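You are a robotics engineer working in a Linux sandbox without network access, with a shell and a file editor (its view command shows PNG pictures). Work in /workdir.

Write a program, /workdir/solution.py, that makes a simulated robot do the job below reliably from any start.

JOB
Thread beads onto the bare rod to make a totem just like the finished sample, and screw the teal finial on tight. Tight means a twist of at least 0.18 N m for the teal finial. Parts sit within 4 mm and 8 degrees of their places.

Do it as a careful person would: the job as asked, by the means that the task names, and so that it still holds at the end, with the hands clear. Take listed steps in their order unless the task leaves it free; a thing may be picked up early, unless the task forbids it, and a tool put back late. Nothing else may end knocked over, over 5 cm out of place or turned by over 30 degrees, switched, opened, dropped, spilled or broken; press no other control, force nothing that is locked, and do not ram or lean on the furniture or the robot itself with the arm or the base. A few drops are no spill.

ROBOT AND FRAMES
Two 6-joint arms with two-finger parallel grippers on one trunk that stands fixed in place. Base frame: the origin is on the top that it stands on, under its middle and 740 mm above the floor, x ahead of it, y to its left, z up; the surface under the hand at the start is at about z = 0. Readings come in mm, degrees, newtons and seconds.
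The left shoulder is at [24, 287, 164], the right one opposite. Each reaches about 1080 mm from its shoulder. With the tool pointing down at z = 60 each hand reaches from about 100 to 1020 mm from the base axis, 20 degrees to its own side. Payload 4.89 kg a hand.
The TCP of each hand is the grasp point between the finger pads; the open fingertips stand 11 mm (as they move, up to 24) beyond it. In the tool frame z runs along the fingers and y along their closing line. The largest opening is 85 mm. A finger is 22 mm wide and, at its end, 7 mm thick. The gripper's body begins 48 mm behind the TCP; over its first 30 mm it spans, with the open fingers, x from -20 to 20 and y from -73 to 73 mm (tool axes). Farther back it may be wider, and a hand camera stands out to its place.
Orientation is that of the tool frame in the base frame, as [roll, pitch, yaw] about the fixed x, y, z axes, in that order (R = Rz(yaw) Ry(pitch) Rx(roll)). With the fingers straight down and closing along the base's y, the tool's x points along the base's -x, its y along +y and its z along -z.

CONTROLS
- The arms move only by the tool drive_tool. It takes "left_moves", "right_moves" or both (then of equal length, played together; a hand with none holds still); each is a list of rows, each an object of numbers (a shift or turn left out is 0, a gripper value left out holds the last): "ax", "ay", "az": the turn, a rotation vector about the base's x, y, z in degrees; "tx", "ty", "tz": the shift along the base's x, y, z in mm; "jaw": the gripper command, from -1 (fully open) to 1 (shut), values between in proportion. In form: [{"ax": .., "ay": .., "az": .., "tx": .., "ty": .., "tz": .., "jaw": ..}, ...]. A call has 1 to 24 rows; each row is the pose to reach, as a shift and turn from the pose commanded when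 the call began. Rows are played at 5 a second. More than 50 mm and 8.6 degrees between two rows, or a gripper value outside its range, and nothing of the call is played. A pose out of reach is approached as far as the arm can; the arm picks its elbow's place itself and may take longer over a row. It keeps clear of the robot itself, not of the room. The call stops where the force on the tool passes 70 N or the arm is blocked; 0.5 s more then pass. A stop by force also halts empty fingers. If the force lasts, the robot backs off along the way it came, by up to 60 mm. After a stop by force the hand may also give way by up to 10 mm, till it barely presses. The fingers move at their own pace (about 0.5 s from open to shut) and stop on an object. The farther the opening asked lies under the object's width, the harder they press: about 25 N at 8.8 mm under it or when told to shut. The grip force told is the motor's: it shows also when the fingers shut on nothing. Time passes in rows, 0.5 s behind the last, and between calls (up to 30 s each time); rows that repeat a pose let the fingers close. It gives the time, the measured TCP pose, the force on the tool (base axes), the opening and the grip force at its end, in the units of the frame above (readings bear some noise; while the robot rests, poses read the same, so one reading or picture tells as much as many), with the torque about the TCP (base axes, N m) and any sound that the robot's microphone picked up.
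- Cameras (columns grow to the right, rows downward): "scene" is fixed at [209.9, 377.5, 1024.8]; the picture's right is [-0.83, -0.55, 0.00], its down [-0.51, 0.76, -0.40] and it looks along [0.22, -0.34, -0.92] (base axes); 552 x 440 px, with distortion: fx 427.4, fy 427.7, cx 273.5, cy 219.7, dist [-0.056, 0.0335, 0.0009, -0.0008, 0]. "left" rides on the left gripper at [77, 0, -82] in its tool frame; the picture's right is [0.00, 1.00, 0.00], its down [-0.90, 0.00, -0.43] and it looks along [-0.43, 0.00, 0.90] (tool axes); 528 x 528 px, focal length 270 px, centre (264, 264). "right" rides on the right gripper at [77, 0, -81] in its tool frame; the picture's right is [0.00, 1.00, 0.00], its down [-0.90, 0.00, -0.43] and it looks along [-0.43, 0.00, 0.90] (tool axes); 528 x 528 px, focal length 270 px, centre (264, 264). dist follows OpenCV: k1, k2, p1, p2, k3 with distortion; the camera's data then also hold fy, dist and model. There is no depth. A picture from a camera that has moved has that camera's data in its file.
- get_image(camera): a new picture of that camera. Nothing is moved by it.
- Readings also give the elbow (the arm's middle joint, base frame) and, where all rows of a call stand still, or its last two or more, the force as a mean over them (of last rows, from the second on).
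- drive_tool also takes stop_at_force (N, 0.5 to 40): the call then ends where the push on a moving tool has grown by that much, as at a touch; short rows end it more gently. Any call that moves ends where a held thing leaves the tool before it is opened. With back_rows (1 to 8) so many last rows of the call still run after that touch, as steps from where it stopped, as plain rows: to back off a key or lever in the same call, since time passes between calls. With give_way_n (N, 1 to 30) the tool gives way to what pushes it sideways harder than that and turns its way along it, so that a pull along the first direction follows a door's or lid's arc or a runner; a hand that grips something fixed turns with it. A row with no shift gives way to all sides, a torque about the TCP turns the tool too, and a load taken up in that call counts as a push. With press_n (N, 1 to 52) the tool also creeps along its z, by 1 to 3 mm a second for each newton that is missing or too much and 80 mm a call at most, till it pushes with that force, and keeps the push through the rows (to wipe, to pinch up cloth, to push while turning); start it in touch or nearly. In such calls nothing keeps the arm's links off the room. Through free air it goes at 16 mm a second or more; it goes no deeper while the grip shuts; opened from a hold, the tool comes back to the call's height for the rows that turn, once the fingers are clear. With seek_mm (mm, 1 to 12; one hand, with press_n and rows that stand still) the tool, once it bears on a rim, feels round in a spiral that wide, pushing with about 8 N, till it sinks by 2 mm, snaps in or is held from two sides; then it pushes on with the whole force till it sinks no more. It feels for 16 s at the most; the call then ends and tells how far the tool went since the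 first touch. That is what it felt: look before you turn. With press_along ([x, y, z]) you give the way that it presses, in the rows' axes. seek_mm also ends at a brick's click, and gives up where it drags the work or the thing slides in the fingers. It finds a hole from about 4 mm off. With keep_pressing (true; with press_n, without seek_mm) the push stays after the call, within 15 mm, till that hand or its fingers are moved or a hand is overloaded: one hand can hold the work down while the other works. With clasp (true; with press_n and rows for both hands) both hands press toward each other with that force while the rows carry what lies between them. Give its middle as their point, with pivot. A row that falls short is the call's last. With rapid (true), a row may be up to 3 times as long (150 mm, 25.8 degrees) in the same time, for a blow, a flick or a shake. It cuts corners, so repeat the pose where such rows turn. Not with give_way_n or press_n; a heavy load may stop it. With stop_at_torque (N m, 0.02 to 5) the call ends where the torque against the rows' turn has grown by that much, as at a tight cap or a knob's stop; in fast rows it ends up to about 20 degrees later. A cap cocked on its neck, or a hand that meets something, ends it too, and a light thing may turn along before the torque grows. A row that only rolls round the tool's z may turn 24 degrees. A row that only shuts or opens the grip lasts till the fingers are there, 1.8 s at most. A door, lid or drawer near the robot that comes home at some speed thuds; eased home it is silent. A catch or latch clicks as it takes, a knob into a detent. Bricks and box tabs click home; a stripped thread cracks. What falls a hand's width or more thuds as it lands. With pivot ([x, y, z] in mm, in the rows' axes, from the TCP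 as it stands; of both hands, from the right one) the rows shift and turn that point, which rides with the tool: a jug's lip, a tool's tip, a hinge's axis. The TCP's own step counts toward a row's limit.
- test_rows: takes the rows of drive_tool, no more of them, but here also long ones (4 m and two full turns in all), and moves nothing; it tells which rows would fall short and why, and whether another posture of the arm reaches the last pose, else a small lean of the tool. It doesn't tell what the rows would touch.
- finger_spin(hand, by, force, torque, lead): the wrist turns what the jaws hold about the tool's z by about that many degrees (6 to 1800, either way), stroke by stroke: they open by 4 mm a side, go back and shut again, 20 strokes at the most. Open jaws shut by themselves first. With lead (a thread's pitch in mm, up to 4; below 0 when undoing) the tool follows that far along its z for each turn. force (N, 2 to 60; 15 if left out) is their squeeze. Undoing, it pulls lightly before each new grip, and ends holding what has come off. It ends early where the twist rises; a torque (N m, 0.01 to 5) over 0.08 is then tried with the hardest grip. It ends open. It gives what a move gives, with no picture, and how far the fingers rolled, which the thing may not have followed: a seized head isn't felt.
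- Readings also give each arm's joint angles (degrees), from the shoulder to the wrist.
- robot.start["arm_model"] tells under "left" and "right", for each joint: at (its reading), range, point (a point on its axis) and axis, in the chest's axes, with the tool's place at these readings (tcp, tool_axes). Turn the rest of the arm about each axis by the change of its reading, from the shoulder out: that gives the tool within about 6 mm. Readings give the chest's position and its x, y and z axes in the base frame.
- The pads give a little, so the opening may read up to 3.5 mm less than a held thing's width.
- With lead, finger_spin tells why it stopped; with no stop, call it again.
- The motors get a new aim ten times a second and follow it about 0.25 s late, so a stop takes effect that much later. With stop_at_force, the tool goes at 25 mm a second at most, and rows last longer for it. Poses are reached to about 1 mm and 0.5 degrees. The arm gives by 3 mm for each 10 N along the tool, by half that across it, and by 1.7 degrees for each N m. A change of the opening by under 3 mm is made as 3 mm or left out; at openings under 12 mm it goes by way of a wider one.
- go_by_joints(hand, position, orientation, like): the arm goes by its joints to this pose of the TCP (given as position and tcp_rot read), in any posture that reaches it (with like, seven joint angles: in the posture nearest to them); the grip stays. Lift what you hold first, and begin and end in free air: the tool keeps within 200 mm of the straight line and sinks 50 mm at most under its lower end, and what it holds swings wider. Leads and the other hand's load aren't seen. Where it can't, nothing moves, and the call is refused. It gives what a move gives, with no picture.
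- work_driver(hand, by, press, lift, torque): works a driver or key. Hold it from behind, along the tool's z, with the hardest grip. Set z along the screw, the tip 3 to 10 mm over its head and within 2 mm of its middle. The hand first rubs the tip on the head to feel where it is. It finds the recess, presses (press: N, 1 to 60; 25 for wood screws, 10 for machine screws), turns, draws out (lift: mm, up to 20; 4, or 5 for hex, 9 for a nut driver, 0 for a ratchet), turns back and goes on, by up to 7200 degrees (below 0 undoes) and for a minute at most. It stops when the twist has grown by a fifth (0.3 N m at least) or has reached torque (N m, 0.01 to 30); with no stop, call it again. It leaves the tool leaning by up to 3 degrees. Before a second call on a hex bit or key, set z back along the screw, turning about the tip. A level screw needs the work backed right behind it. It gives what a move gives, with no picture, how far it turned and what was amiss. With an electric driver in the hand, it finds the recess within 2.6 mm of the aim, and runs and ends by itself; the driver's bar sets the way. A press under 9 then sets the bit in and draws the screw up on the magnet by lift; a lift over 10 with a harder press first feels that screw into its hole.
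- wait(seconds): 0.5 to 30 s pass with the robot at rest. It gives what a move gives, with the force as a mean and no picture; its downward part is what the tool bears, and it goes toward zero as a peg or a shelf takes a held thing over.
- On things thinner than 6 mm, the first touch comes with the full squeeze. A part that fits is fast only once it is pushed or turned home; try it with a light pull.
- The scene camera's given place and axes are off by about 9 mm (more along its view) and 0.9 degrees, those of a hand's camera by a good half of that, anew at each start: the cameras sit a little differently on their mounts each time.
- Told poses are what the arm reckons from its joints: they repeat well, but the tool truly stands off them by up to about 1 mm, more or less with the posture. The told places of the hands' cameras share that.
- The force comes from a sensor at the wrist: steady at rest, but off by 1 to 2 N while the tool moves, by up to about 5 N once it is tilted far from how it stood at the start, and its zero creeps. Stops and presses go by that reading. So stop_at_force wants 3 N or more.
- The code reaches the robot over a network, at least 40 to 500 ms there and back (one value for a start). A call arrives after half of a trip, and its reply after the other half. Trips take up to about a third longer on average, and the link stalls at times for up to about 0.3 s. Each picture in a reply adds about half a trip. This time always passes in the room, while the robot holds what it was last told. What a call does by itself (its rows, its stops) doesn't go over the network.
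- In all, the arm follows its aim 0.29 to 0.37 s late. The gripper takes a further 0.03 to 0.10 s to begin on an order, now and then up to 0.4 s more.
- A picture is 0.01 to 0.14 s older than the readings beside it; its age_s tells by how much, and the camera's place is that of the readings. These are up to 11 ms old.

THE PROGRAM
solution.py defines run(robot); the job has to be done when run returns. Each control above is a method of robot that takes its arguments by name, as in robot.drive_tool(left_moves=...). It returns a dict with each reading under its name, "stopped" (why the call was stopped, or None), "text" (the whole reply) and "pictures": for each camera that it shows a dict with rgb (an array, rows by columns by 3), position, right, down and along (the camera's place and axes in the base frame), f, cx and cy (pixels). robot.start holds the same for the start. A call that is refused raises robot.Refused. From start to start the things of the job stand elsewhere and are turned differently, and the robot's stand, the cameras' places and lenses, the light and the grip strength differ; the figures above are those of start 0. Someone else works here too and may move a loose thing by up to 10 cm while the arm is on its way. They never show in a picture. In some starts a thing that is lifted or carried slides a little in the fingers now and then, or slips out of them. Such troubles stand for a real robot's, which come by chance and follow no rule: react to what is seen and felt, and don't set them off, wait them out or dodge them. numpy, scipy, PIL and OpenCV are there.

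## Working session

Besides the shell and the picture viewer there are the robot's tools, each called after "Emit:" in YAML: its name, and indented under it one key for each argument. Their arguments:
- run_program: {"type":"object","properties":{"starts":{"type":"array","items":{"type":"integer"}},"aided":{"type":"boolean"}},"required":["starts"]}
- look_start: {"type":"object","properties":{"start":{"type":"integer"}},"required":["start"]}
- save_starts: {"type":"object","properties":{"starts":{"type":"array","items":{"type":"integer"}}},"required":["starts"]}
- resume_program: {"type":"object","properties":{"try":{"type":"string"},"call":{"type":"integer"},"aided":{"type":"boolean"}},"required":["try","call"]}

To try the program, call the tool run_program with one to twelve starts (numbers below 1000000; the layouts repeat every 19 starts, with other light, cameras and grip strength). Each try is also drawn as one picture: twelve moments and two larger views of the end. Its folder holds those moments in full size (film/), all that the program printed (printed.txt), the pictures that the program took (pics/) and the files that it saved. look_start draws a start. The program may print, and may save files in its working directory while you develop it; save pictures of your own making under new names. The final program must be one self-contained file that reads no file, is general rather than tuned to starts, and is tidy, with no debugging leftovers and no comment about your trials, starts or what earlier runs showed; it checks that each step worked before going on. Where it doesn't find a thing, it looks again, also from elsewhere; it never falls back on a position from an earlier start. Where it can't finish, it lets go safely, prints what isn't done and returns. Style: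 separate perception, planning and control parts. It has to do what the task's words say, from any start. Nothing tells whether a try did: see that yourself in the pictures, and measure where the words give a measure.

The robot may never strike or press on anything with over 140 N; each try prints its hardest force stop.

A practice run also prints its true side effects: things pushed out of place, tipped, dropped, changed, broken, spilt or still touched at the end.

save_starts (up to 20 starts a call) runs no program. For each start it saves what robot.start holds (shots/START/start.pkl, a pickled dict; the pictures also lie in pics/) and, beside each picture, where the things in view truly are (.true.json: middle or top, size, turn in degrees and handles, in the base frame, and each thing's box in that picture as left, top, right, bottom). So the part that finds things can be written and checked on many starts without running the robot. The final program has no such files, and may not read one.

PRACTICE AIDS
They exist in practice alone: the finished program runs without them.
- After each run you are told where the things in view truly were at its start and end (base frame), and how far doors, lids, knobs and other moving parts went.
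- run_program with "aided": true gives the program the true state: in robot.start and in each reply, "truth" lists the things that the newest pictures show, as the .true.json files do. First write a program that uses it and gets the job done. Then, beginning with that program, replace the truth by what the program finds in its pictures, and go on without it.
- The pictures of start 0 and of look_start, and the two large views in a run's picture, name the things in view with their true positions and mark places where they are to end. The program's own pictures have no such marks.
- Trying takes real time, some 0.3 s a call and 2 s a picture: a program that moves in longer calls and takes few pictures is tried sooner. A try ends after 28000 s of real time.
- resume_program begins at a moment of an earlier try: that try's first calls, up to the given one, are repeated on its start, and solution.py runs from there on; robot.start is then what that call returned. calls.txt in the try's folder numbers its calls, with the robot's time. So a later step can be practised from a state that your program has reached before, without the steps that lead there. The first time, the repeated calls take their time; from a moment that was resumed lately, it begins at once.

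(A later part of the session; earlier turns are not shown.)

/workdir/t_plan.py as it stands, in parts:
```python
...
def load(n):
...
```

```bash
cd /workdir && cat src/d_hands.py aided_tail.py fake.py t_plan.py
```

```text
# =====================================================================================
# Control: moving the hands, and the steps of the job
# =====================================================================================


class Slipped(Trouble):
    """A held part has left the fingers."""


class Hands:
    """Turns poses into rows for the robot and keeps track of its readings."""
    ROWS_PER_CALL = 24
    ROW_SHIFT = 44.0
    ROW_TURN = 7.7

    def __init__(self, robot):
        self.robot = robot
        self.joints = {}
        self.opening = dict.fromkeys(SIDES, FULL_OPENING)
        self.held = dict.fromkeys(SIDES)
        self.take_in(robot.start)
        self.aim = {side: self.pose(side) for side in SIDES}

    def take_in(self, reading):
        self.reading = reading
        for side in SIDES:
            self.joints[side] = np.array(reading[f"{side}_joint angles"])[Arm.MOVING]

    def pose(self, side):
        frame = Rotation.from_euler("xyz", self.reading[f"{side}_tcp_rot"], degrees=True).as_matrix()
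        return Pose(np.array(self.reading[f"{side}_position"], dtype=float), frame)

    def gap(self, side):
        return self.reading[f"{side}_finger_gap"]

    def force(self, side):
        return np.array(self.reading.get(f"{side}_mean force", self.reading[f"{side}_ft_force"]), dtype=float)

    def holds(self, side, shape):
        return -5.0 < self.gap(side) - 2 * shape.radius < 3.5

    def rows(self, side, poses):
        """Rows for as many of the poses as one call can take."""
        aim, rows, before = self.aim[side], [], np.zeros(3)
        for pose in poses[:self.ROWS_PER_CALL]:
            rotation = turn_between(aim.frame, pose.frame)
            if rows and np.linalg.norm(rotation - before) > self.ROW_TURN + 0.8:
                break
            values = np.concatenate([pose.place - aim.place, rotation, [1 - 2 * self.opening[side] / FULL_OPENING]])
            rows.append(dict(zip(("tx", "ty", "tz", "ax", "ay", "az", "jaw"), map(float, values))))
            before = rotation
        return rows

    def play(self, side, poses, **options):
        """Moves through closely spaced poses; tells whether a touch that was asked for ended the move."""
        while poses:
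            rows = self.rows(side, poses)
            self.take_in(self.robot.drive_tool(**{f"{side}_moves": rows}, **options))
            goal, poses = poses[len(rows) - 1], poses[len(rows):]
            pose, stopped = self.pose(side), self.reading["stopped"]
            short = (np.linalg.norm(pose.place - goal.place) > 5
                     or np.linalg.norm(turn_between(pose.frame, goal.frame)) > 3)
            self.aim[side] = pose if stopped or short or "press_n" in options else goal
            held = self.held[side]
            if held is not None and self.gap(side) < held.shape.height - 5:
                self.held[side] = None
                raise Slipped(f"the {held.name} has left the {side} hand")
            if stopped and options:
                return True
            if stopped or (short and "press_n" not in options):
                raise Trouble(f"the {side} hand fell short: {stopped or 'it did not reach the pose'}")
        return False

    def line(self, side, goal, step=ROW_SHIFT, settle=0, **options):
        """Moves straight to a pose and stays there for some rows."""
        start = self.aim[side]
        shift, rotation = goal.place - start.place, turn_between(start.frame, goal.frame)
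        count = int(np.ceil(max(np.linalg.norm(shift) / step, np.linalg.norm(rotation) / self.ROW_TURN, 1)))
        poses = [Pose(start.place + share * shift, turn(share * rotation) @ start.frame)
                 for share in np.arange(1, count + 1) / count]
        return self.play(side, poses + [goal] * settle, **options)

    def shift(self, side, shift, **options):
        return self.line(side, self.aim[side].shifted(shift), **options)

    def set_opening(self, side, opening):
        if opening > 0:
            self.held[side] = None
        self.opening[side] = min(opening, FULL_OPENING)
        self.play(side, [self.aim[side]] * 2)


import pickle,time
ORDER=[('blue',DISC),('white',RING),('red',DRUM),('green',CONE),('yellow',BALL),('white',DISC),('black',RING),('green',DRUM),('orange',CONE),('blue',BALL),('yellow',DISC),('red',RING)]
SH={s.name:s for s in BEAD_SHAPES+(FINIAL,)}
LENS=np.array([77.,0,-82])
class Dev:
    def __init__(s,robot):
        s.robot=robot; s.H=Hands(robot); s.scene=Scene(); s.P=Planner(robot.start,s.scene,s.H.joints); s.T={}; s.shots=[]
        s.upd(robot.start)
    def upd(s,r):
        for t in r['truth']: s.T[t['name']]=t
        s.scene.loose[:]=[s.part(t) for n,t in s.T.items() if (n.endswith('bead') or n.endswith('finial')) and (n.split()[0],SH[n.split()[1]]) not in s.scene.stack and t['centre'][2]<50]
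    def part(s,t):
        c,sh=t['name'].split()[:2]; p=Part(c,SH[sh],np.array(t['centre']),UP)
        if t['tilt']==0 and t['centre'][2]<50: p.centre[2]=t['foot_top_z'][0]+p.shape.height/2
        return p
    def shot(s,c,tag,**kw):
        r=s.robot.get_image(camera=c); s.upd(r)
        s.shots.append(dict(tag=tag,cam=c,reply=r,last={k:v for k,v in s.H.reading.items() if k not in('pictures','truth')},**kw))
    def rep(s,h,tag):
        L=s.H.reading
        print(' ',tag,h,L[h+'_position'],'stop',str(L['stopped'])[:150],'F',np.round(s.H.force(h),1),'gap',L[h+'_finger_gap'],'t',L['time_s'],[l for l in L['text'].split('\n') if l.startswith('heard')])
    def go(s,h,goal,without=None,settle=1):
        H=s.H; t=time.time()
        op=H.opening[h] if H.held[h] is None else 2*H.held[h].shape.radius
        cs=s.P.route(h,goal,op,H.held[h],without); poses=[]
        for a,b in zip(cs,cs[1:]):
            q=s.P.leg(h,a,b,42.); poses+=[s.P.arms[h].pose(x) for x in q[1:]]+[s.P.arms[h].pose(b)]
        poses[-2:]=[goal]*(1+settle)
        t=time.time()-t
        H.play(h,poses); s.rep(h,'go %d legs %d rows %.1fs'%(len(cs)-1,len(poses),t))
    def park(s,h):
        m=1 if h=='left' else -1
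        s.go(h,Pose(np.array([380.,m*430,470]),tool_frames(UP,heading(-m*15.),0)),settle=0)
    def look(s,h,target,dist,slant,tag,unlike=(),**kw):
        v=s.P.viewpoints(h,np.array(target,float),dist,slant,LENS,unlike)
        if not v: print('no view',tag); return
        s.go(h,v[0][1],settle=2); s.shot(h,tag,**kw)
        return unit(np.array(target)-(v[0][1].place+v[0][1].frame@LENS))
    def survey(s):
        H=s.H
        for h in SIDES:
            p=H.pose(h); H.line(h,Pose(np.array([p.place[0],p.place[1],450]),p.frame))
        for h in SIDES: s.park(h)
        s.P.resting=dict(H.joints)
        for h,m in (('left',1),('right',-1)):
            for x,y,z,yaw,lean in [(400,380,430,0,-10),(470,330,430,75,-5),(400,200,430,-80,5),(430,60,430,0,0),(330,130,430,-20,-28),(400,250,430,0,25)]:
                s.go(h,Pose(np.array([x,m*y,z],float),tool_frames(UP,heading(m*float(yaw)),lean)),settle=2); s.shot(h,'survey')
            s.park(h)
        sc=s.scene; T=s.T
        sc.foot=standing('brown',FOOT,T['totem foot']['centre'],12); sc.sample=np.array(T['finished sample totem']['centre'][:2])
        b=T.get('bead board'); sc.board=Board(np.array(b['centre'][:2]),b['yaw']+90) if b else Board(np.array([365.,40]),0.)
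        if 'orange t-shirt' in T:
            c=np.array(T['orange t-shirt']['centre'])*[1,1,0]; sc.clutter.append((c,c+135*UP,115.))
def run(robot):
    D=Dev(robot)
    try: job(D)
    finally: pickle.dump(D.shots,open('shots.pkl','wb'))
def job(D):
    H,P,sc=D.H,D.P,D.scene
    D.survey(); last='right'
    for z in (100,200,300): D.look('right',[*sc.sample,z],190,82,'sample')
    for kind in ORDER:
      for attempt in range(4):
       try:
        part=next(p for p in sc.loose if p.kind==kind); print('==',part.name,part.centre)
        t=time.time(); G=P.grasps(part,(39,44,48,-52,-57),39); t1=time.time()-t
        g=next(g for g in G if P.seatings(g.side,g.held,part)); h=g.side
        print('  grasps',len(G),'%.1f %.1f'%(t1,time.time()-t),h,'merit %.1f'%g.merit,'held',np.round(g.held.centre,1),np.round(g.held.axis,2),'z',np.round(g.pose.frame[:,2],2))
        if h!=last: D.park(last); last=h
        D.look(h,part.centre,170,45,'close',[g.pose.frame[:,2]],name=part.name)
        H.opening[h]=g.opening
        D.go(h,g.pose.shifted(HOVER*UP),settle=2); D.shot(h,'hover',name=part.name)
        now=next(p for p in sc.loose if p.kind==kind)
        if np.linalg.norm(now.centre-part.centre)>2: print('MOVED',now.centre); continue
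        H.line(h,g.pose.shifted(25*UP)); H.line(h,g.pose,step=6,settle=1,stop_at_force=6); D.rep(h,'down')
        H.set_opening(h,0); D.rep(h,'shut'); D.shot(h,'shut',name=part.name)
        if not H.holds(h,part.shape): print('MISSED'); H.set_opening(h,g.opening); H.shift(h,HOVER*UP); continue
        H.held[h]=g.held
        H.shift(h,HOVER*UP); D.shot(h,'lift',name=part.name)
        seat=P.seatings(h,g.held,next((p for p in sc.loose if p.kind==kind),None))[0]
        rise=sc.rod_tip[2]+ABOVE_ROD-sc.stack_top[2]
        D.go(h,seat.shifted(rise*UP),settle=2); D.shot(h,'over',name=part.name)
        t=D.T[part.name+' bead']; print('  over',t['centre'],t['tilt'],D.T['totem foot']['centre'])
        f0=H.force(h)
        hit=H.shift(h,-(ABOVE_ROD+part.shape.height+3)*UP,step=3,settle=2,stop_at_force=4); D.rep(h,'insert')
        if hit: H.play(h,[H.aim[h]]*3,press_n=8,seek_mm=5,press_along=[0,0,-1]); D.rep(h,'seek')
        here=H.aim[h]; low=Pose(np.array([*here.place[:2],seat.place[2]+5]),here.frame)
        if low.place[2]<here.place[2]: H.line(h,low,step=10,settle=2,stop_at_force=8); D.rep(h,'slide')
        H.line(h,low.shifted(-8*UP),step=1,stop_at_force=4); D.rep(h,'seat %.1f'%seat.place[2])
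        H.set_opening(h,2*part.shape.radius+GRIP_SLACK); D.rep(h,'open'); sc.stack.append(kind)
        H.shift(h,-BACK_OFF*seat.frame[:,2],step=20); D.shot(h,'seated',name=part.name)
        t=D.T[part.name+' bead']; print('  seated',t['centre'],t['tilt'],D.T['totem foot'])
        break
       except Slipped as e:
        print('SLIP',e,H.reading['stopped'],H.reading['text'][-200:]); H.set_opening(h,85); H.shift(h,-40*H.aim[h].frame[:,2]); D.park(h); D.shot('scene','slip'); D.shot('left','slip'); D.shot('right','slip'); print(D.T[part.name+' bead'])
    part=next(p for p in sc.loose if p.shape is FINIAL)
    g=P.grasps(part,(0,),0)[0]; h=g.side
    if h!=last: D.park(last)
    D.look(h,part.centre,170,45,'close',name=part.name)
    part=next(p for p in sc.loose if p.shape is FINIAL); g=[g for g in P.grasps(part,(0,),0) if g.side==h][0]
    H.opening[h]=g.opening; print(g.held)
    D.go(h,g.pose.shifted(HOVER*UP),settle=2); D.shot(h,'hover',name=part.name)
    H.line(h,g.pose,step=6,settle=1,stop_at_force=6); H.set_opening(h,0); D.rep(h,'shut'); D.shot(h,'shut',name=part.name); H.held[h]=g.held
    H.shift(h,HOVER*UP); D.shot(h,'lift',name=part.name)
    seat=P.seatings(h,g.held)[0]; rise=sc.rod_tip[2]+ABOVE_ROD-sc.stack_top[2]
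    D.go(h,seat.shifted(rise*UP),settle=2); D.shot(h,'over',name=part.name); print(D.T['teal finial'])
    H.shift(h,-(ABOVE_ROD+12)*UP,step=1,stop_at_force=4); D.rep(h,'touch'); D.shot(h,'on',name=part.name); print(D.T['teal finial'])
    H.held[h]=None
    for i in range(4):
        H.take_in(D.robot.finger_spin(hand=h,by=720,force=20,torque=0.25,lead=1.25)); H.aim[h]=H.pose(h); H.opening[h]=H.gap(h)
        D.rep(h,'spin'); print(H.reading['text'].split('chest axes')[1][55:],H.reading[h+'_wrist_torque']); D.shot(h,'spin'); print(D.T['teal finial'],D.T['totem foot'])
    H.set_opening(h,60); H.shift(h,70*UP); D.park(h); D.shot('scene','end')
import pickle,json,sys
exec(open('solution.py').read())
class Fake:
    def __init__(s,n):
        s.start=pickle.load(open(f'shots/{n}/start.pkl','rb')); T={}
        for c in ['scene','left','right']:
            for t in json.load(open(f'shots/{n}/pics/000_{c}.true.json'))['things']: T[t['name']]=t
        s.start['truth']=list(T.values()); s.r=dict(s.start)
        s.A={h:Arm(s.start['arm_model'][h],np.array(s.start['chest position'])) for h in SIDES}
    def get_image(s,camera): return s.r
    def drive_tool(s,left_moves=None,right_moves=None,**kw):
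        h='left' if left_moves else 'right'; r=(left_moves or right_moves)[-1]; s.r=dict(s.r)
        p=np.array(s.r[h+'_position'])+[r['tx'],r['ty'],r['tz']]; R=turn([r['ax'],r['ay'],r['az']])@Rotation.from_euler('xyz',s.r[h+'_tcp_rot'],degrees=True).as_matrix()
        q=s.A[h].solve(p[None],R[None])[0][0]
        s.r[h+'_position']=np.round(p,1); s.r[h+'_tcp_rot']=Rotation.from_matrix(R).as_euler('xyz',degrees=True); s.r[h+'_joint angles']=np.insert(q,2,0); s.r[h+'_finger_gap']=50
        return s.r
Hands.holds=lambda *a:True
run(Fake(int(sys.argv[1])))
import pickle,json,sys,time
exec(open('src/a_base.py').read()+open('src/c_plan.py').read())
SH={s.name:s for s in BEAD_SHAPES+(FINIAL,)}
def load(n):
    st=pickle.load(open(f'shots/{n}/start.pkl','rb')); T={}
    for c in ['scene','left','right']:
        for t in json.load(open(f'shots/{n}/pics/000_{c}.true.json'))['things']: T[t['name']]=t
    sc=Scene(); sc.foot=standing('brown',FOOT,T['totem foot']['centre'],12); sc.sample=np.array(T['finished sample totem']['centre'][:2])
    b=T.get('bead board'); sc.board=Board(np.array(b['centre'][:2]),b['yaw']+90) if b else None
    for nm,t in T.items():
        if nm.endswith(('bead','finial')):
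            p=Part(nm.split()[0],SH[nm.split()[1]],np.array(t['centre']),UP); p.true_tilt=t['tilt']
            if t['tilt']==0: p.centre[2]=t['foot_top_z'][0]+p.shape.height/2
            sc.loose.append(p)
    J={}; P=Planner(st,sc,J)
    for h,m in (('left',1),('right',-1)):
        J[h]=P.arms[h].solve(np.array([[380.,m*430,470]]),tool_frames(UP,heading(-m*15.),0)[None])[0][0]
    return sc,P
if __name__=='__main__':
  for n in range(19):
    sc,P=load(n)
    if sc.board is None: continue
    for p in sc.loose:
        if p.true_tilt or p.shape is FINIAL: continue
        G=P.grasps(p,(39,44,48,-52,-57),39)
        if len(G)<8: print(n,p.name,p.centre,len(G),len(P.grasps(p,UPRIGHT_LEANS,0)),sc.board)
```

```bash
cd /workdir && cat calib_test.py meas.py sheet.py; head -c 3000 all.txt; python3 - <<'E'
import json
print(json.dumps(json.load(open('shots/0/pics/000_scene.true.json')))[:2500])
E
```

```text
import pickle,numpy as np,cv2,time,sys
from scipy.spatial.transform import Rotation as Rot
from scipy.optimize import least_squares
S=pickle.load(open(sys.argv[1],'rb'))
def cam(p): 
    R=np.array([p['right'],p['down'],p['along']]).T
    return np.array(p['position'],float),Rot.from_matrix(R).as_matrix()
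def adj(c,x): return c[0]+c[1]@x[:3], c[1]@Rot.from_rotvec(np.radians(x[3:])).as_matrix()
f=270.5
def proj(c,X):
    Y=(X-c[0])@c[1]; return Y[...,:2]/Y[...,2:]*f+263.5
def rays(c,uv):
    d=np.c_[(uv-263.5)/f,np.ones(len(uv))]@c[1].T; return d/np.linalg.norm(d,axis=1)[:,None]
out={}
for h in ['left','right']:
    t0=time.time()
    V=[s['reply']['pictures'][h] for s in S if s['cam']==h and s['tag']=='calib']
    C=[cam(v) for v in V]
    ctr=np.array([360,270 if h=='left' else -270]); N=700; res=1.0
    gx,gy=np.meshgrid(np.arange(N),np.arange(N)); G=np.stack([ctr[0]+(gx-N/2)*res,ctr[1]+(gy-N/2)*res,np.full(gx.shape,12.)],-1)
    F=[]
    sift=cv2.SIFT_create(contrastThreshold=0.01)
    for v,c in zip(V,C):
        uv=proj(c,G).astype(np.float32); ok=(((G-c[0])@c[1][:,2])>10)&(uv[...,0]>3)&(uv[...,0]<524)&(uv[...,1]>3)&((uv[...,1]<285)|((abs(uv[...,0]-264)<70)&(uv[...,1]<430)))
        g=cv2.cvtColor(v['rgb'],cv2.COLOR_RGB2GRAY)
        w=cv2.remap(g,uv[...,0],uv[...,1],cv2.INTER_CUBIC)
        k,d=sift.detectAndCompute(w,cv2.erode(ok.astype(np.uint8),np.ones((15,15))))
        P=np.array([q.pt for q in k]); X=np.c_[ctr+(P-N/2)*res,np.full(len(P),12.)]
        F.append((X,proj(c,X),d))
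    M=[]
    for i in range(len(V)):
        for j in range(i):
            mask=(np.linalg.norm(F[i][0][:,None]-F[j][0][None],axis=2)<45).astype(np.uint8)
            m=cv2.BFMatcher().knnMatch(F[i][2],F[j][2],2,mask=mask)
            m=[a[0] for a in m if len(a)==2 and a[0].distance<0.7*a[1].distance]
            if len(m)>5: M.append((i,j,F[i][1][[a.queryIdx for a in m]],F[j][1][[a.trainIdx for a in m]]))
    print(h,[len(x[0]) for x in F],[len(m[2]) for m in M])
    def resid(x):
        A=[adj(c,x) for c in C]; r=[]
        for i,j,a,b in M:
            da,db=rays(A[i],a),rays(A[j],b); n=np.cross(da,db); n/=np.linalg.norm(n,axis=1)[:,None]
            r.append(n@(A[i][0]-A[j][0]))
        return np.concatenate(r)
    x=np.zeros(6)
    for sc in [3,1,.5]:
        r=least_squares(resid,x,loss='cauchy',f_scale=sc); x=r.x
    print(np.round(x,2),'med',np.median(abs(r.fun)),np.median(abs(resid(x*0))),time.time()-t0)
    out[h]=x

    def rays2(c,uv,y):
        n=(uv-263.5-y[2:4])/(f*(1+y[0]/100)); n=n*(1+y[1]/100*(n*n).sum(1,keepdims=True)+y[4]/100*(n*n).sum(1,keepdims=True)**2)
        d=np.c_[n,np.ones(len(uv))]@c[1].T; return d/np.linalg.norm(d,axis=1)[:,None]
    for free in [[0],[1],[0,1],[0,1,2,3],[0,1,2,3,4]]:
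        def resid3(z):
            y=np.zeros(5); y[free]=z[6:]
            A=[adj(c,z[:6]) for c in C]; r=[]
            for i,j,a,b in M:
                da,db=rays2(A[i],a,y),rays2(A[j],b,y); n=np.cross(da,db); n/=np.linalg.norm(n,axis=1)[:,None]
                r.append(n@(A[i][0]-A[j][0]))
            return np.concatenate(r)
        r=least_squares(resid3,np.r_[x,np.zeros(len(free))],loss='cauchy',f_scale=.4); print(free,np.round(r.x,2),np.median(abs(r.fun)),r.cost)
import pickle,numpy as np,cv2
from scipy.spatial.transform import Rotation as Rot
S=pickle.load(open('runs/004_start0/shots.pkl','rb')); CAL=pickle.load(open('tmp/cal.pkl','rb'))
def cam(p,x): 
    R=Rot.from_matrix(np.array([p['right'],p['down'],p['along']]).T).as_matrix()
    return np.array(p['position'],float)+R@x[:3],R@Rot.from_rotvec(np.radians(x[3:])).as_matrix()
def proj(c,X):
    Y=(X-c[0])@c[1]; return Y[...,:2]/Y[...,2:]*270.5+263.5
def rect(i,o,w,z0,z1,k,u=None,grid=10,gain=1):
    s=S[i]; p=s['reply']['pictures'][s['cam']]; c=cam(p,CAL[s['cam']])
    o=np.array([*o,0.])
    if u is None:
        d=o-c[0]; u=np.array([d[1],-d[0],0]); u/=np.linalg.norm(u)
    a,z=np.meshgrid(np.arange(-w,w,1/k),np.arange(z1,z0,-1/k))
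    G=o+a[...,None]*np.array(u)+z[...,None]*[0,0,1]
    uv=proj(c,G).astype(np.float32)
    im=cv2.remap(p['rgb'][:,:,::-1],uv[...,0],uv[...,1],cv2.INTER_CUBIC)
    im=(255*(im/255)**(1/gain)).astype(np.uint8)
    for zz in range(int(np.ceil(z0/grid))*grid,int(z1),grid):
        y=int(round((z1-zz)*k)); cv2.putText(im,str(zz),(0,y+4),0,.4,(0,0,255),1)
        for aa in range(-int(w//grid)*grid,int(w),grid): cv2.circle(im,(int(round((aa+w)*k)),y),1,(255,0,255) if aa else (0,255,255),-1)
    print(i,'cam',np.round(c[0],1),'dist',np.linalg.norm((o-c[0])[:2]))
    return im
def hs(l):
    H=max(i.shape[0] for i in l); return np.hstack([np.pad(i,((0,H-i.shape[0]),(0,0),(0,0))) for i in l])
if __name__=='__main__':
    cv2.imwrite('tmp/a.png',hs([rect(17,(597,-199),35,80,200,7,gain=1.5),rect(18,(597,-199),35,180,300,7,gain=1.5),rect(19,(597,-199),35,260,365,8,gain=1.5),rect(21,(334,23),15,250,310,14,grid=5)]))
    cv2.imwrite('tmp/b.png',hs([rect(14,(400,200),120,390,720,3,u=(1,0,0),gain=2),rect(15,(400,200),90,390,720,3,u=(1,0,0),gain=2),rect(16,(400,200),90,390,720,3,u=(1,0,0),gain=2)]))
import pickle,numpy as np,cv2,sys
S=pickle.load(open(sys.argv[1],'rb')); tags=sys.argv[2].split(','); cols=int(sys.argv[3]); sz=int(sys.argv[4]) if len(sys.argv)>4 else 528
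ims=[]
for i,s in enumerate(S):
    if any(s['tag'].startswith(t) for t in tags):
        im=cv2.resize(s['reply']['pictures'][s['cam']]['rgb'][:,:,::-1],(sz,sz),interpolation=cv2.INTER_AREA); cv2.putText(im,str(i),(5,20),0,.6,(0,0,255),2); ims.append(im)
while len(ims)%cols: ims.append(ims[0]*0)
cv2.imwrite('tmp/a.png',np.vstack([np.hstack(ims[i:i+cols]) for i in range(0,len(ims),cols)]))
== 0 [577.2, 141.3, 303.8] [501.8, -250.6, 339.8] [180.0, 0.0, 180.0] [-180.0, 0.0, 180.0] [ 209.9  377.5 1024.8] 427.4 270.5 (528, 528, 3)
    bead board [334.0, 23.0, 6.0] [740.0, 320.0, 12.0] -89.0 0 [0.0, 12.0]
    black ring bead [413.0, 162.0, 19.0] [40.0, 38.0, 14.0] 96.0 0 [12.0, 26.0]
    blue ball bead [134.0, 21.0, 14.0] [40.0, 38.0, 28.0] 5.0 0 [0.0, 28.0]
    blue disc bead [469.0, -1.0, 20.0] [57.0, 54.0, 15.0] 29.0 0 [12.0, 27.0]
    finished sample totem [597.0, -199.0, 177.0] [135.0, 135.0, 353.0] -98.0 0 [0.0, 353.0]
    green cone bead [241.0, -333.0, 24.0] [50.0, 48.0, 24.0] -90.0 0 [12.0, 36.0]
    green drum bead [407.0, -181.0, 24.0] [31.0, 29.0, 24.0] 48.0 0 [12.0, 36.0]
    orange cone bead [417.0, 232.0, 24.0] [50.0, 48.0, 24.0] -11.0 0 [12.0, 36.0]
    red drum bead [160.0, -65.0, 17.0] [31.0, 29.0, 24.0] -24.0 32 [-3.0, 37.0]
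    red ring bead [428.0, -323.0, 19.0] [40.0, 38.0, 14.0] -160.0 0 [12.0, 26.0]
    teal finial [338.0, -192.0, 36.0] [33.0, 33.0, 47.0] 91.0 0 [12.0, 59.0]
    totem foot [334.0, 23.0, 155.0] [120.0, 120.0, 286.0] -89.0 0 [12.0, 298.0]
    white disc bead [299.0, -115.0, 20.0] [57.0, 54.0, 15.0] 75.0 0 [12.0, 27.0]
    white ring bead [449.0, -105.0, 19.0] [40.0, 38.0, 14.0] -53.0 0 [12.0, 26.0]
    yellow ball bead [376.0, 388.0, 26.0] [40.0, 38.0, 28.0] 41.0 0 [12.0, 40.0]
    yellow disc bead [332.0, 148.0, 20.0] [57.0, 54.0, 15.0] -89.0 0 [12.0, 27.0]
== 1 [515.1, 222.5, 327.7] [576.4, -264.4, 285.1] [-180.0, 0.0, -180.0] [-180.0, 0.0, -180.0] [ 320.2  516.5 1344.2] 555.6 270.5 (528, 528, 3)
    bead board [375.0, 25.0, 6.0] [740.0, 320.0, 12.0] -90.0 0 [0.0, 12.0]
    black ring bead [395.0, 120.0, 19.0] [40.0, 38.0, 14.0] 174.0 0 [12.0, 26.0]
    blue ball bead [229.0, -15.0, 26.0] [40.0, 38.0, 28.0] -88.0 0 [12.0, 40.0]
    blue disc bead [473.0, 214.0, 20.0] [57.0, 54.0, 15.0] -170.0 0 [12.0, 27.0]
    finished sample totem [652.0, -147.0, 177.0] [135.0, 135.0, 353.0] -97.0 0 [0.0, 353.0]
    green cone bead [216.0, -196.0, 24.0] [50.0, 48.0, 24.0] 179.0 0 [12.0, 36.0]
    green drum bead [426.0, -180.0, 24.0] [31.0, 29.0, 24.0] -130.0 0 [12.0, 36.0]
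    orange cone bead [341.0, 239.0, 24.0] [50.0, 48.0, 24.0] 58.0 0 [12.0, 36.0]
    red drum bead [187.0, 40.0, 12.0] [31.0, 29.0, 24.0] 45.0 0 [0.0, 24.0]
    red ring bead [331.0, -288.0, 19.0] [40.0, 38.0, 14.0] -15.0 0 [12.0, 26.0]
    teal finial [332.0, -178.0, 26.0] [33.0, 33.0, 47.0] -7.0 106 [1.0, 50.0]
    totem foot [352.0, 19.0, 155.0] [120.0, 120.0, 286.0] -1.0 0 [12.0, 298.0]
    white disc bead [509.0, -21.0, 20.0] [57.0, 54.0, 15.0] -69.0 0 [12.0, 27.0]
    white ring bead [384.0, -102.0, 19.0] [40.0, 38.0, 14.0] -122.0 0 [12.0, 26.0]
    yellow ball bead [370.0, 373.0, 26.0] [40.0, 38.0, 28.0] 12.0 0 [12.0, 40.0]
    yellow disc bead [494.0, 84.0, 20.0] [57.0, 54.0, 15.0] -173.0 0 [12.0, 27.0]
== 2 [591.8, 421.0, 350.2] [535.3, -167.9, 335.1] [-180.0, 0.0, -180.0] [180.0, 0.0, 180.0] [-63.5 858.5 370.9] 555.6 270.5 (528, 52{"time_s": 0.0, "things": [{"name": "totem foot", "centre": [334.0, 23.0, 155.0], "size": [120.0, 120.0, 286.0], "yaw": -89.0, "tilt": 0, "foot_top_z": [12.0, 298.0], "box": [288, 190, 337, 266]}, {"name": "blue disc bead", "centre": [469.0, -1.0, 20.0], "size": [57.0, 54.0, 15.0], "yaw": 29.0, "tilt": 0, "foot_top_z": [12.0, 27.0], "box": [261, 196, 283, 218]}, {"name": "white ring bead", "centre": [449.0, -105.0, 19.0], "size": [40.0, 38.0, 14.0], "yaw": -53.0, "tilt": 0, "foot_top_z": [12.0, 26.0], "box": [293, 174, 308, 189]}, {"name": "red drum bead", "centre": [160.0, -65.0, 17.0], "size": [31.0, 29.0, 24.0], "yaw": -24.0, "tilt": 32, "foot_top_z": [-3.0, 37.0], "box": [383, 245, 398, 257]}, {"name": "green cone bead", "centre": [241.0, -333.0, 24.0], "size": [50.0, 48.0, 24.0], "yaw": -90.0, "tilt": 0, "foot_top_z": [12.0, 36.0], "box": [400, 148, 419, 166]}, {"name": "yellow ball bead", "centre": [376.0, 388.0, 26.0], "size":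 [40.0, 38.0, 28.0], "yaw": 41.0, "tilt": 0, "foot_top_z": [12.0, 40.0]}, {"name": "white disc bead", "centre": [299.0, -115.0, 20.0], "size": [57.0, 54.0, 15.0], "yaw": 75.0, "tilt": 0, "foot_top_z": [12.0, 27.0], "box": [340, 196, 363, 217]}, {"name": "black ring bead", "centre": [413.0, 162.0, 19.0], "size": [40.0, 38.0, 14.0], "yaw": 96.0, "tilt": 0, "foot_top_z": [12.0, 26.0], "box": [246, 262, 263, 279]}, {"name": "green drum bead", "centre": [407.0, -181.0, 24.0], "size": [31.0, 29.0, 24.0], "yaw": 48.0, "tilt": 0, "foot_top_z": [12.0, 36.0], "box": [323, 160, 335, 174]}, {"name": "orange cone bead", "centre": [417.0, 232.0, 24.0], "size": [50.0, 48.0, 24.0], "yaw": -11.0, "tilt": 0, "foot_top_z": [12.0, 36.0], "box": [230, 283, 247, 301]}, {"name": "blue ball bead", "centre": [134.0, 21.0, 14.0], "size": [40.0, 38.0, 28.0], "yaw": 5.0, "tilt": 0, "foot_top_z": [0.0, 28.0], "box": [374, 276, 392, 294]}, {"name": "yellow disc bead", "centre": [332.0, 148.0, 20.0], "size": [57.0, 54.0, 15.0], "yaw": -89.0, "tilt": 0, "foot_top_z": [12.0, 27.0], "box": [273, 272, 298, 296]}, {"name": "red ring bead", "centre": [428.0, -323.0, 19.0], "size": [40.0, 38.0, 14.0], "yaw": -160.0, "tilt": 0, "foot_top_z": [12.0, 26.0], "box": [340, 121, 355, 134]}, {"name": "teal finial", "centre": [338.0, -192.0, 36.0], "size": [33.0, 33.0, 47.0], "yaw": 91.0, "tilt": 0, "foot_top_z": [12.0, 59.0], "box": [347, 169, 360, 183]}, {"name": "finished sample totem", "centre": [597.0, -199.0, 177.0], "size": [135.0, 135.0, 353.0], "yaw": -98.0, "tilt"
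```

View /workdir/start0/pics/000_scene.png

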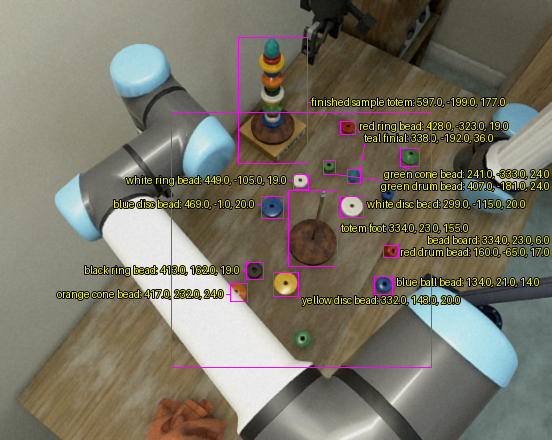

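```bash
cd /workdir && ls -la tmp && cd tmp && time python3 ../fake.py 4 2>&1 | tail -22 | cut -c1-220
```

```text
total 5448
drwxr-xr-x 2 agent agent    4096 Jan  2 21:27 .
drwxr-xr-x 9 agent agent    4096 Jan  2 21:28 ..
-rw-r--r-- 1 agent agent 1276653 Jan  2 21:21 a.png
-rw-r--r-- 1 agent agent 1848700 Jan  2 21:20 b.png
-rw-r--r-- 1 agent agent     293 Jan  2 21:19 cal.pkl
lrwxrwxrwx 1 agent agent       8 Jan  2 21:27 shots -> ../shots
-rw-r--r-- 1 agent agent 2433928 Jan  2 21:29 shots.pkl
lrwxrwxrwx 1 agent agent      14 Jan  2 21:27 solution.py -> ../solution.py
  go 2 legs 30 rows 0.3s right [305.4 -35.8  98.1] stop None F [0. 0. 0.] gap 50 t 0.0 []
  down right [305.4 -35.8  38.1] stop None F [0. 0. 0.] gap 50 t 0.0 []
  shut right [305.4 -35.8  38.1] stop None F [0. 0. 0.] gap 50 t 0.0 []
  go 3 legs 15 rows 0.5s right [371.4  70.2 331.1] stop None F [0. 0. 0.] gap 50 t 0.0 []
  over [299.0, -32.0, 26.0] 0 [365.0, 74.0, 155.0]
  insert right [371.4  70.2 293.1] stop None F [0. 0. 0.] gap 50 t 0.0 []
  slide right [371.4  70.2 257.1] stop None F [0. 0. 0.] gap 50 t 0.0 []
  seat 252.3 right [371.4  70.2 249.1] stop None F [0. 0. 0.] gap 50 t 0.0 []
  open right [371.4  70.2 249.1] stop None F [0. 0. 0.] gap 50 t 0.0 []
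  seated [299.0, -32.0, 26.0] 0 {'name': 'totem foot', 'centre': [365.0, 74.0, 155.0], 'size': [120.0, 120.0, 286.0], 'yaw': -90.0, 'tilt': 0, 'foot_top_z': [12.0, 298.0], 'box': [413, 0, 528, 110]}
== yellow disc [339.  203.   19.5]
  grasps 112 0.2 0.2 right merit 7.8 held [ 7.   0.  15.7] [-0.63 -0.   -0.78] z [-0.62 -0.11 -0.78]
Traceback (most recent call last):
  File "/workdir/tmp/../fake.py", line 18, in <module>
    run(Fake(int(sys.argv[1])))
    ~~~^^^^^^^^^^^^^^^^^^^^^^^^
  File "<string>", line 773, in run
  File "<string>", line 787, in job
  File "<string>", line 754, in look
  File "<string>", line 742, in go
  File "<string>", line 494, in route
Trouble: no clear route for the right hand
real	0m20.441s
user	0m19.876s
sys	0m0.362s
```

```bash
cd /workdir && python3 sheet.py runs/006_start4/shots.pkl survey 4 400
```

```text
(no output)
```

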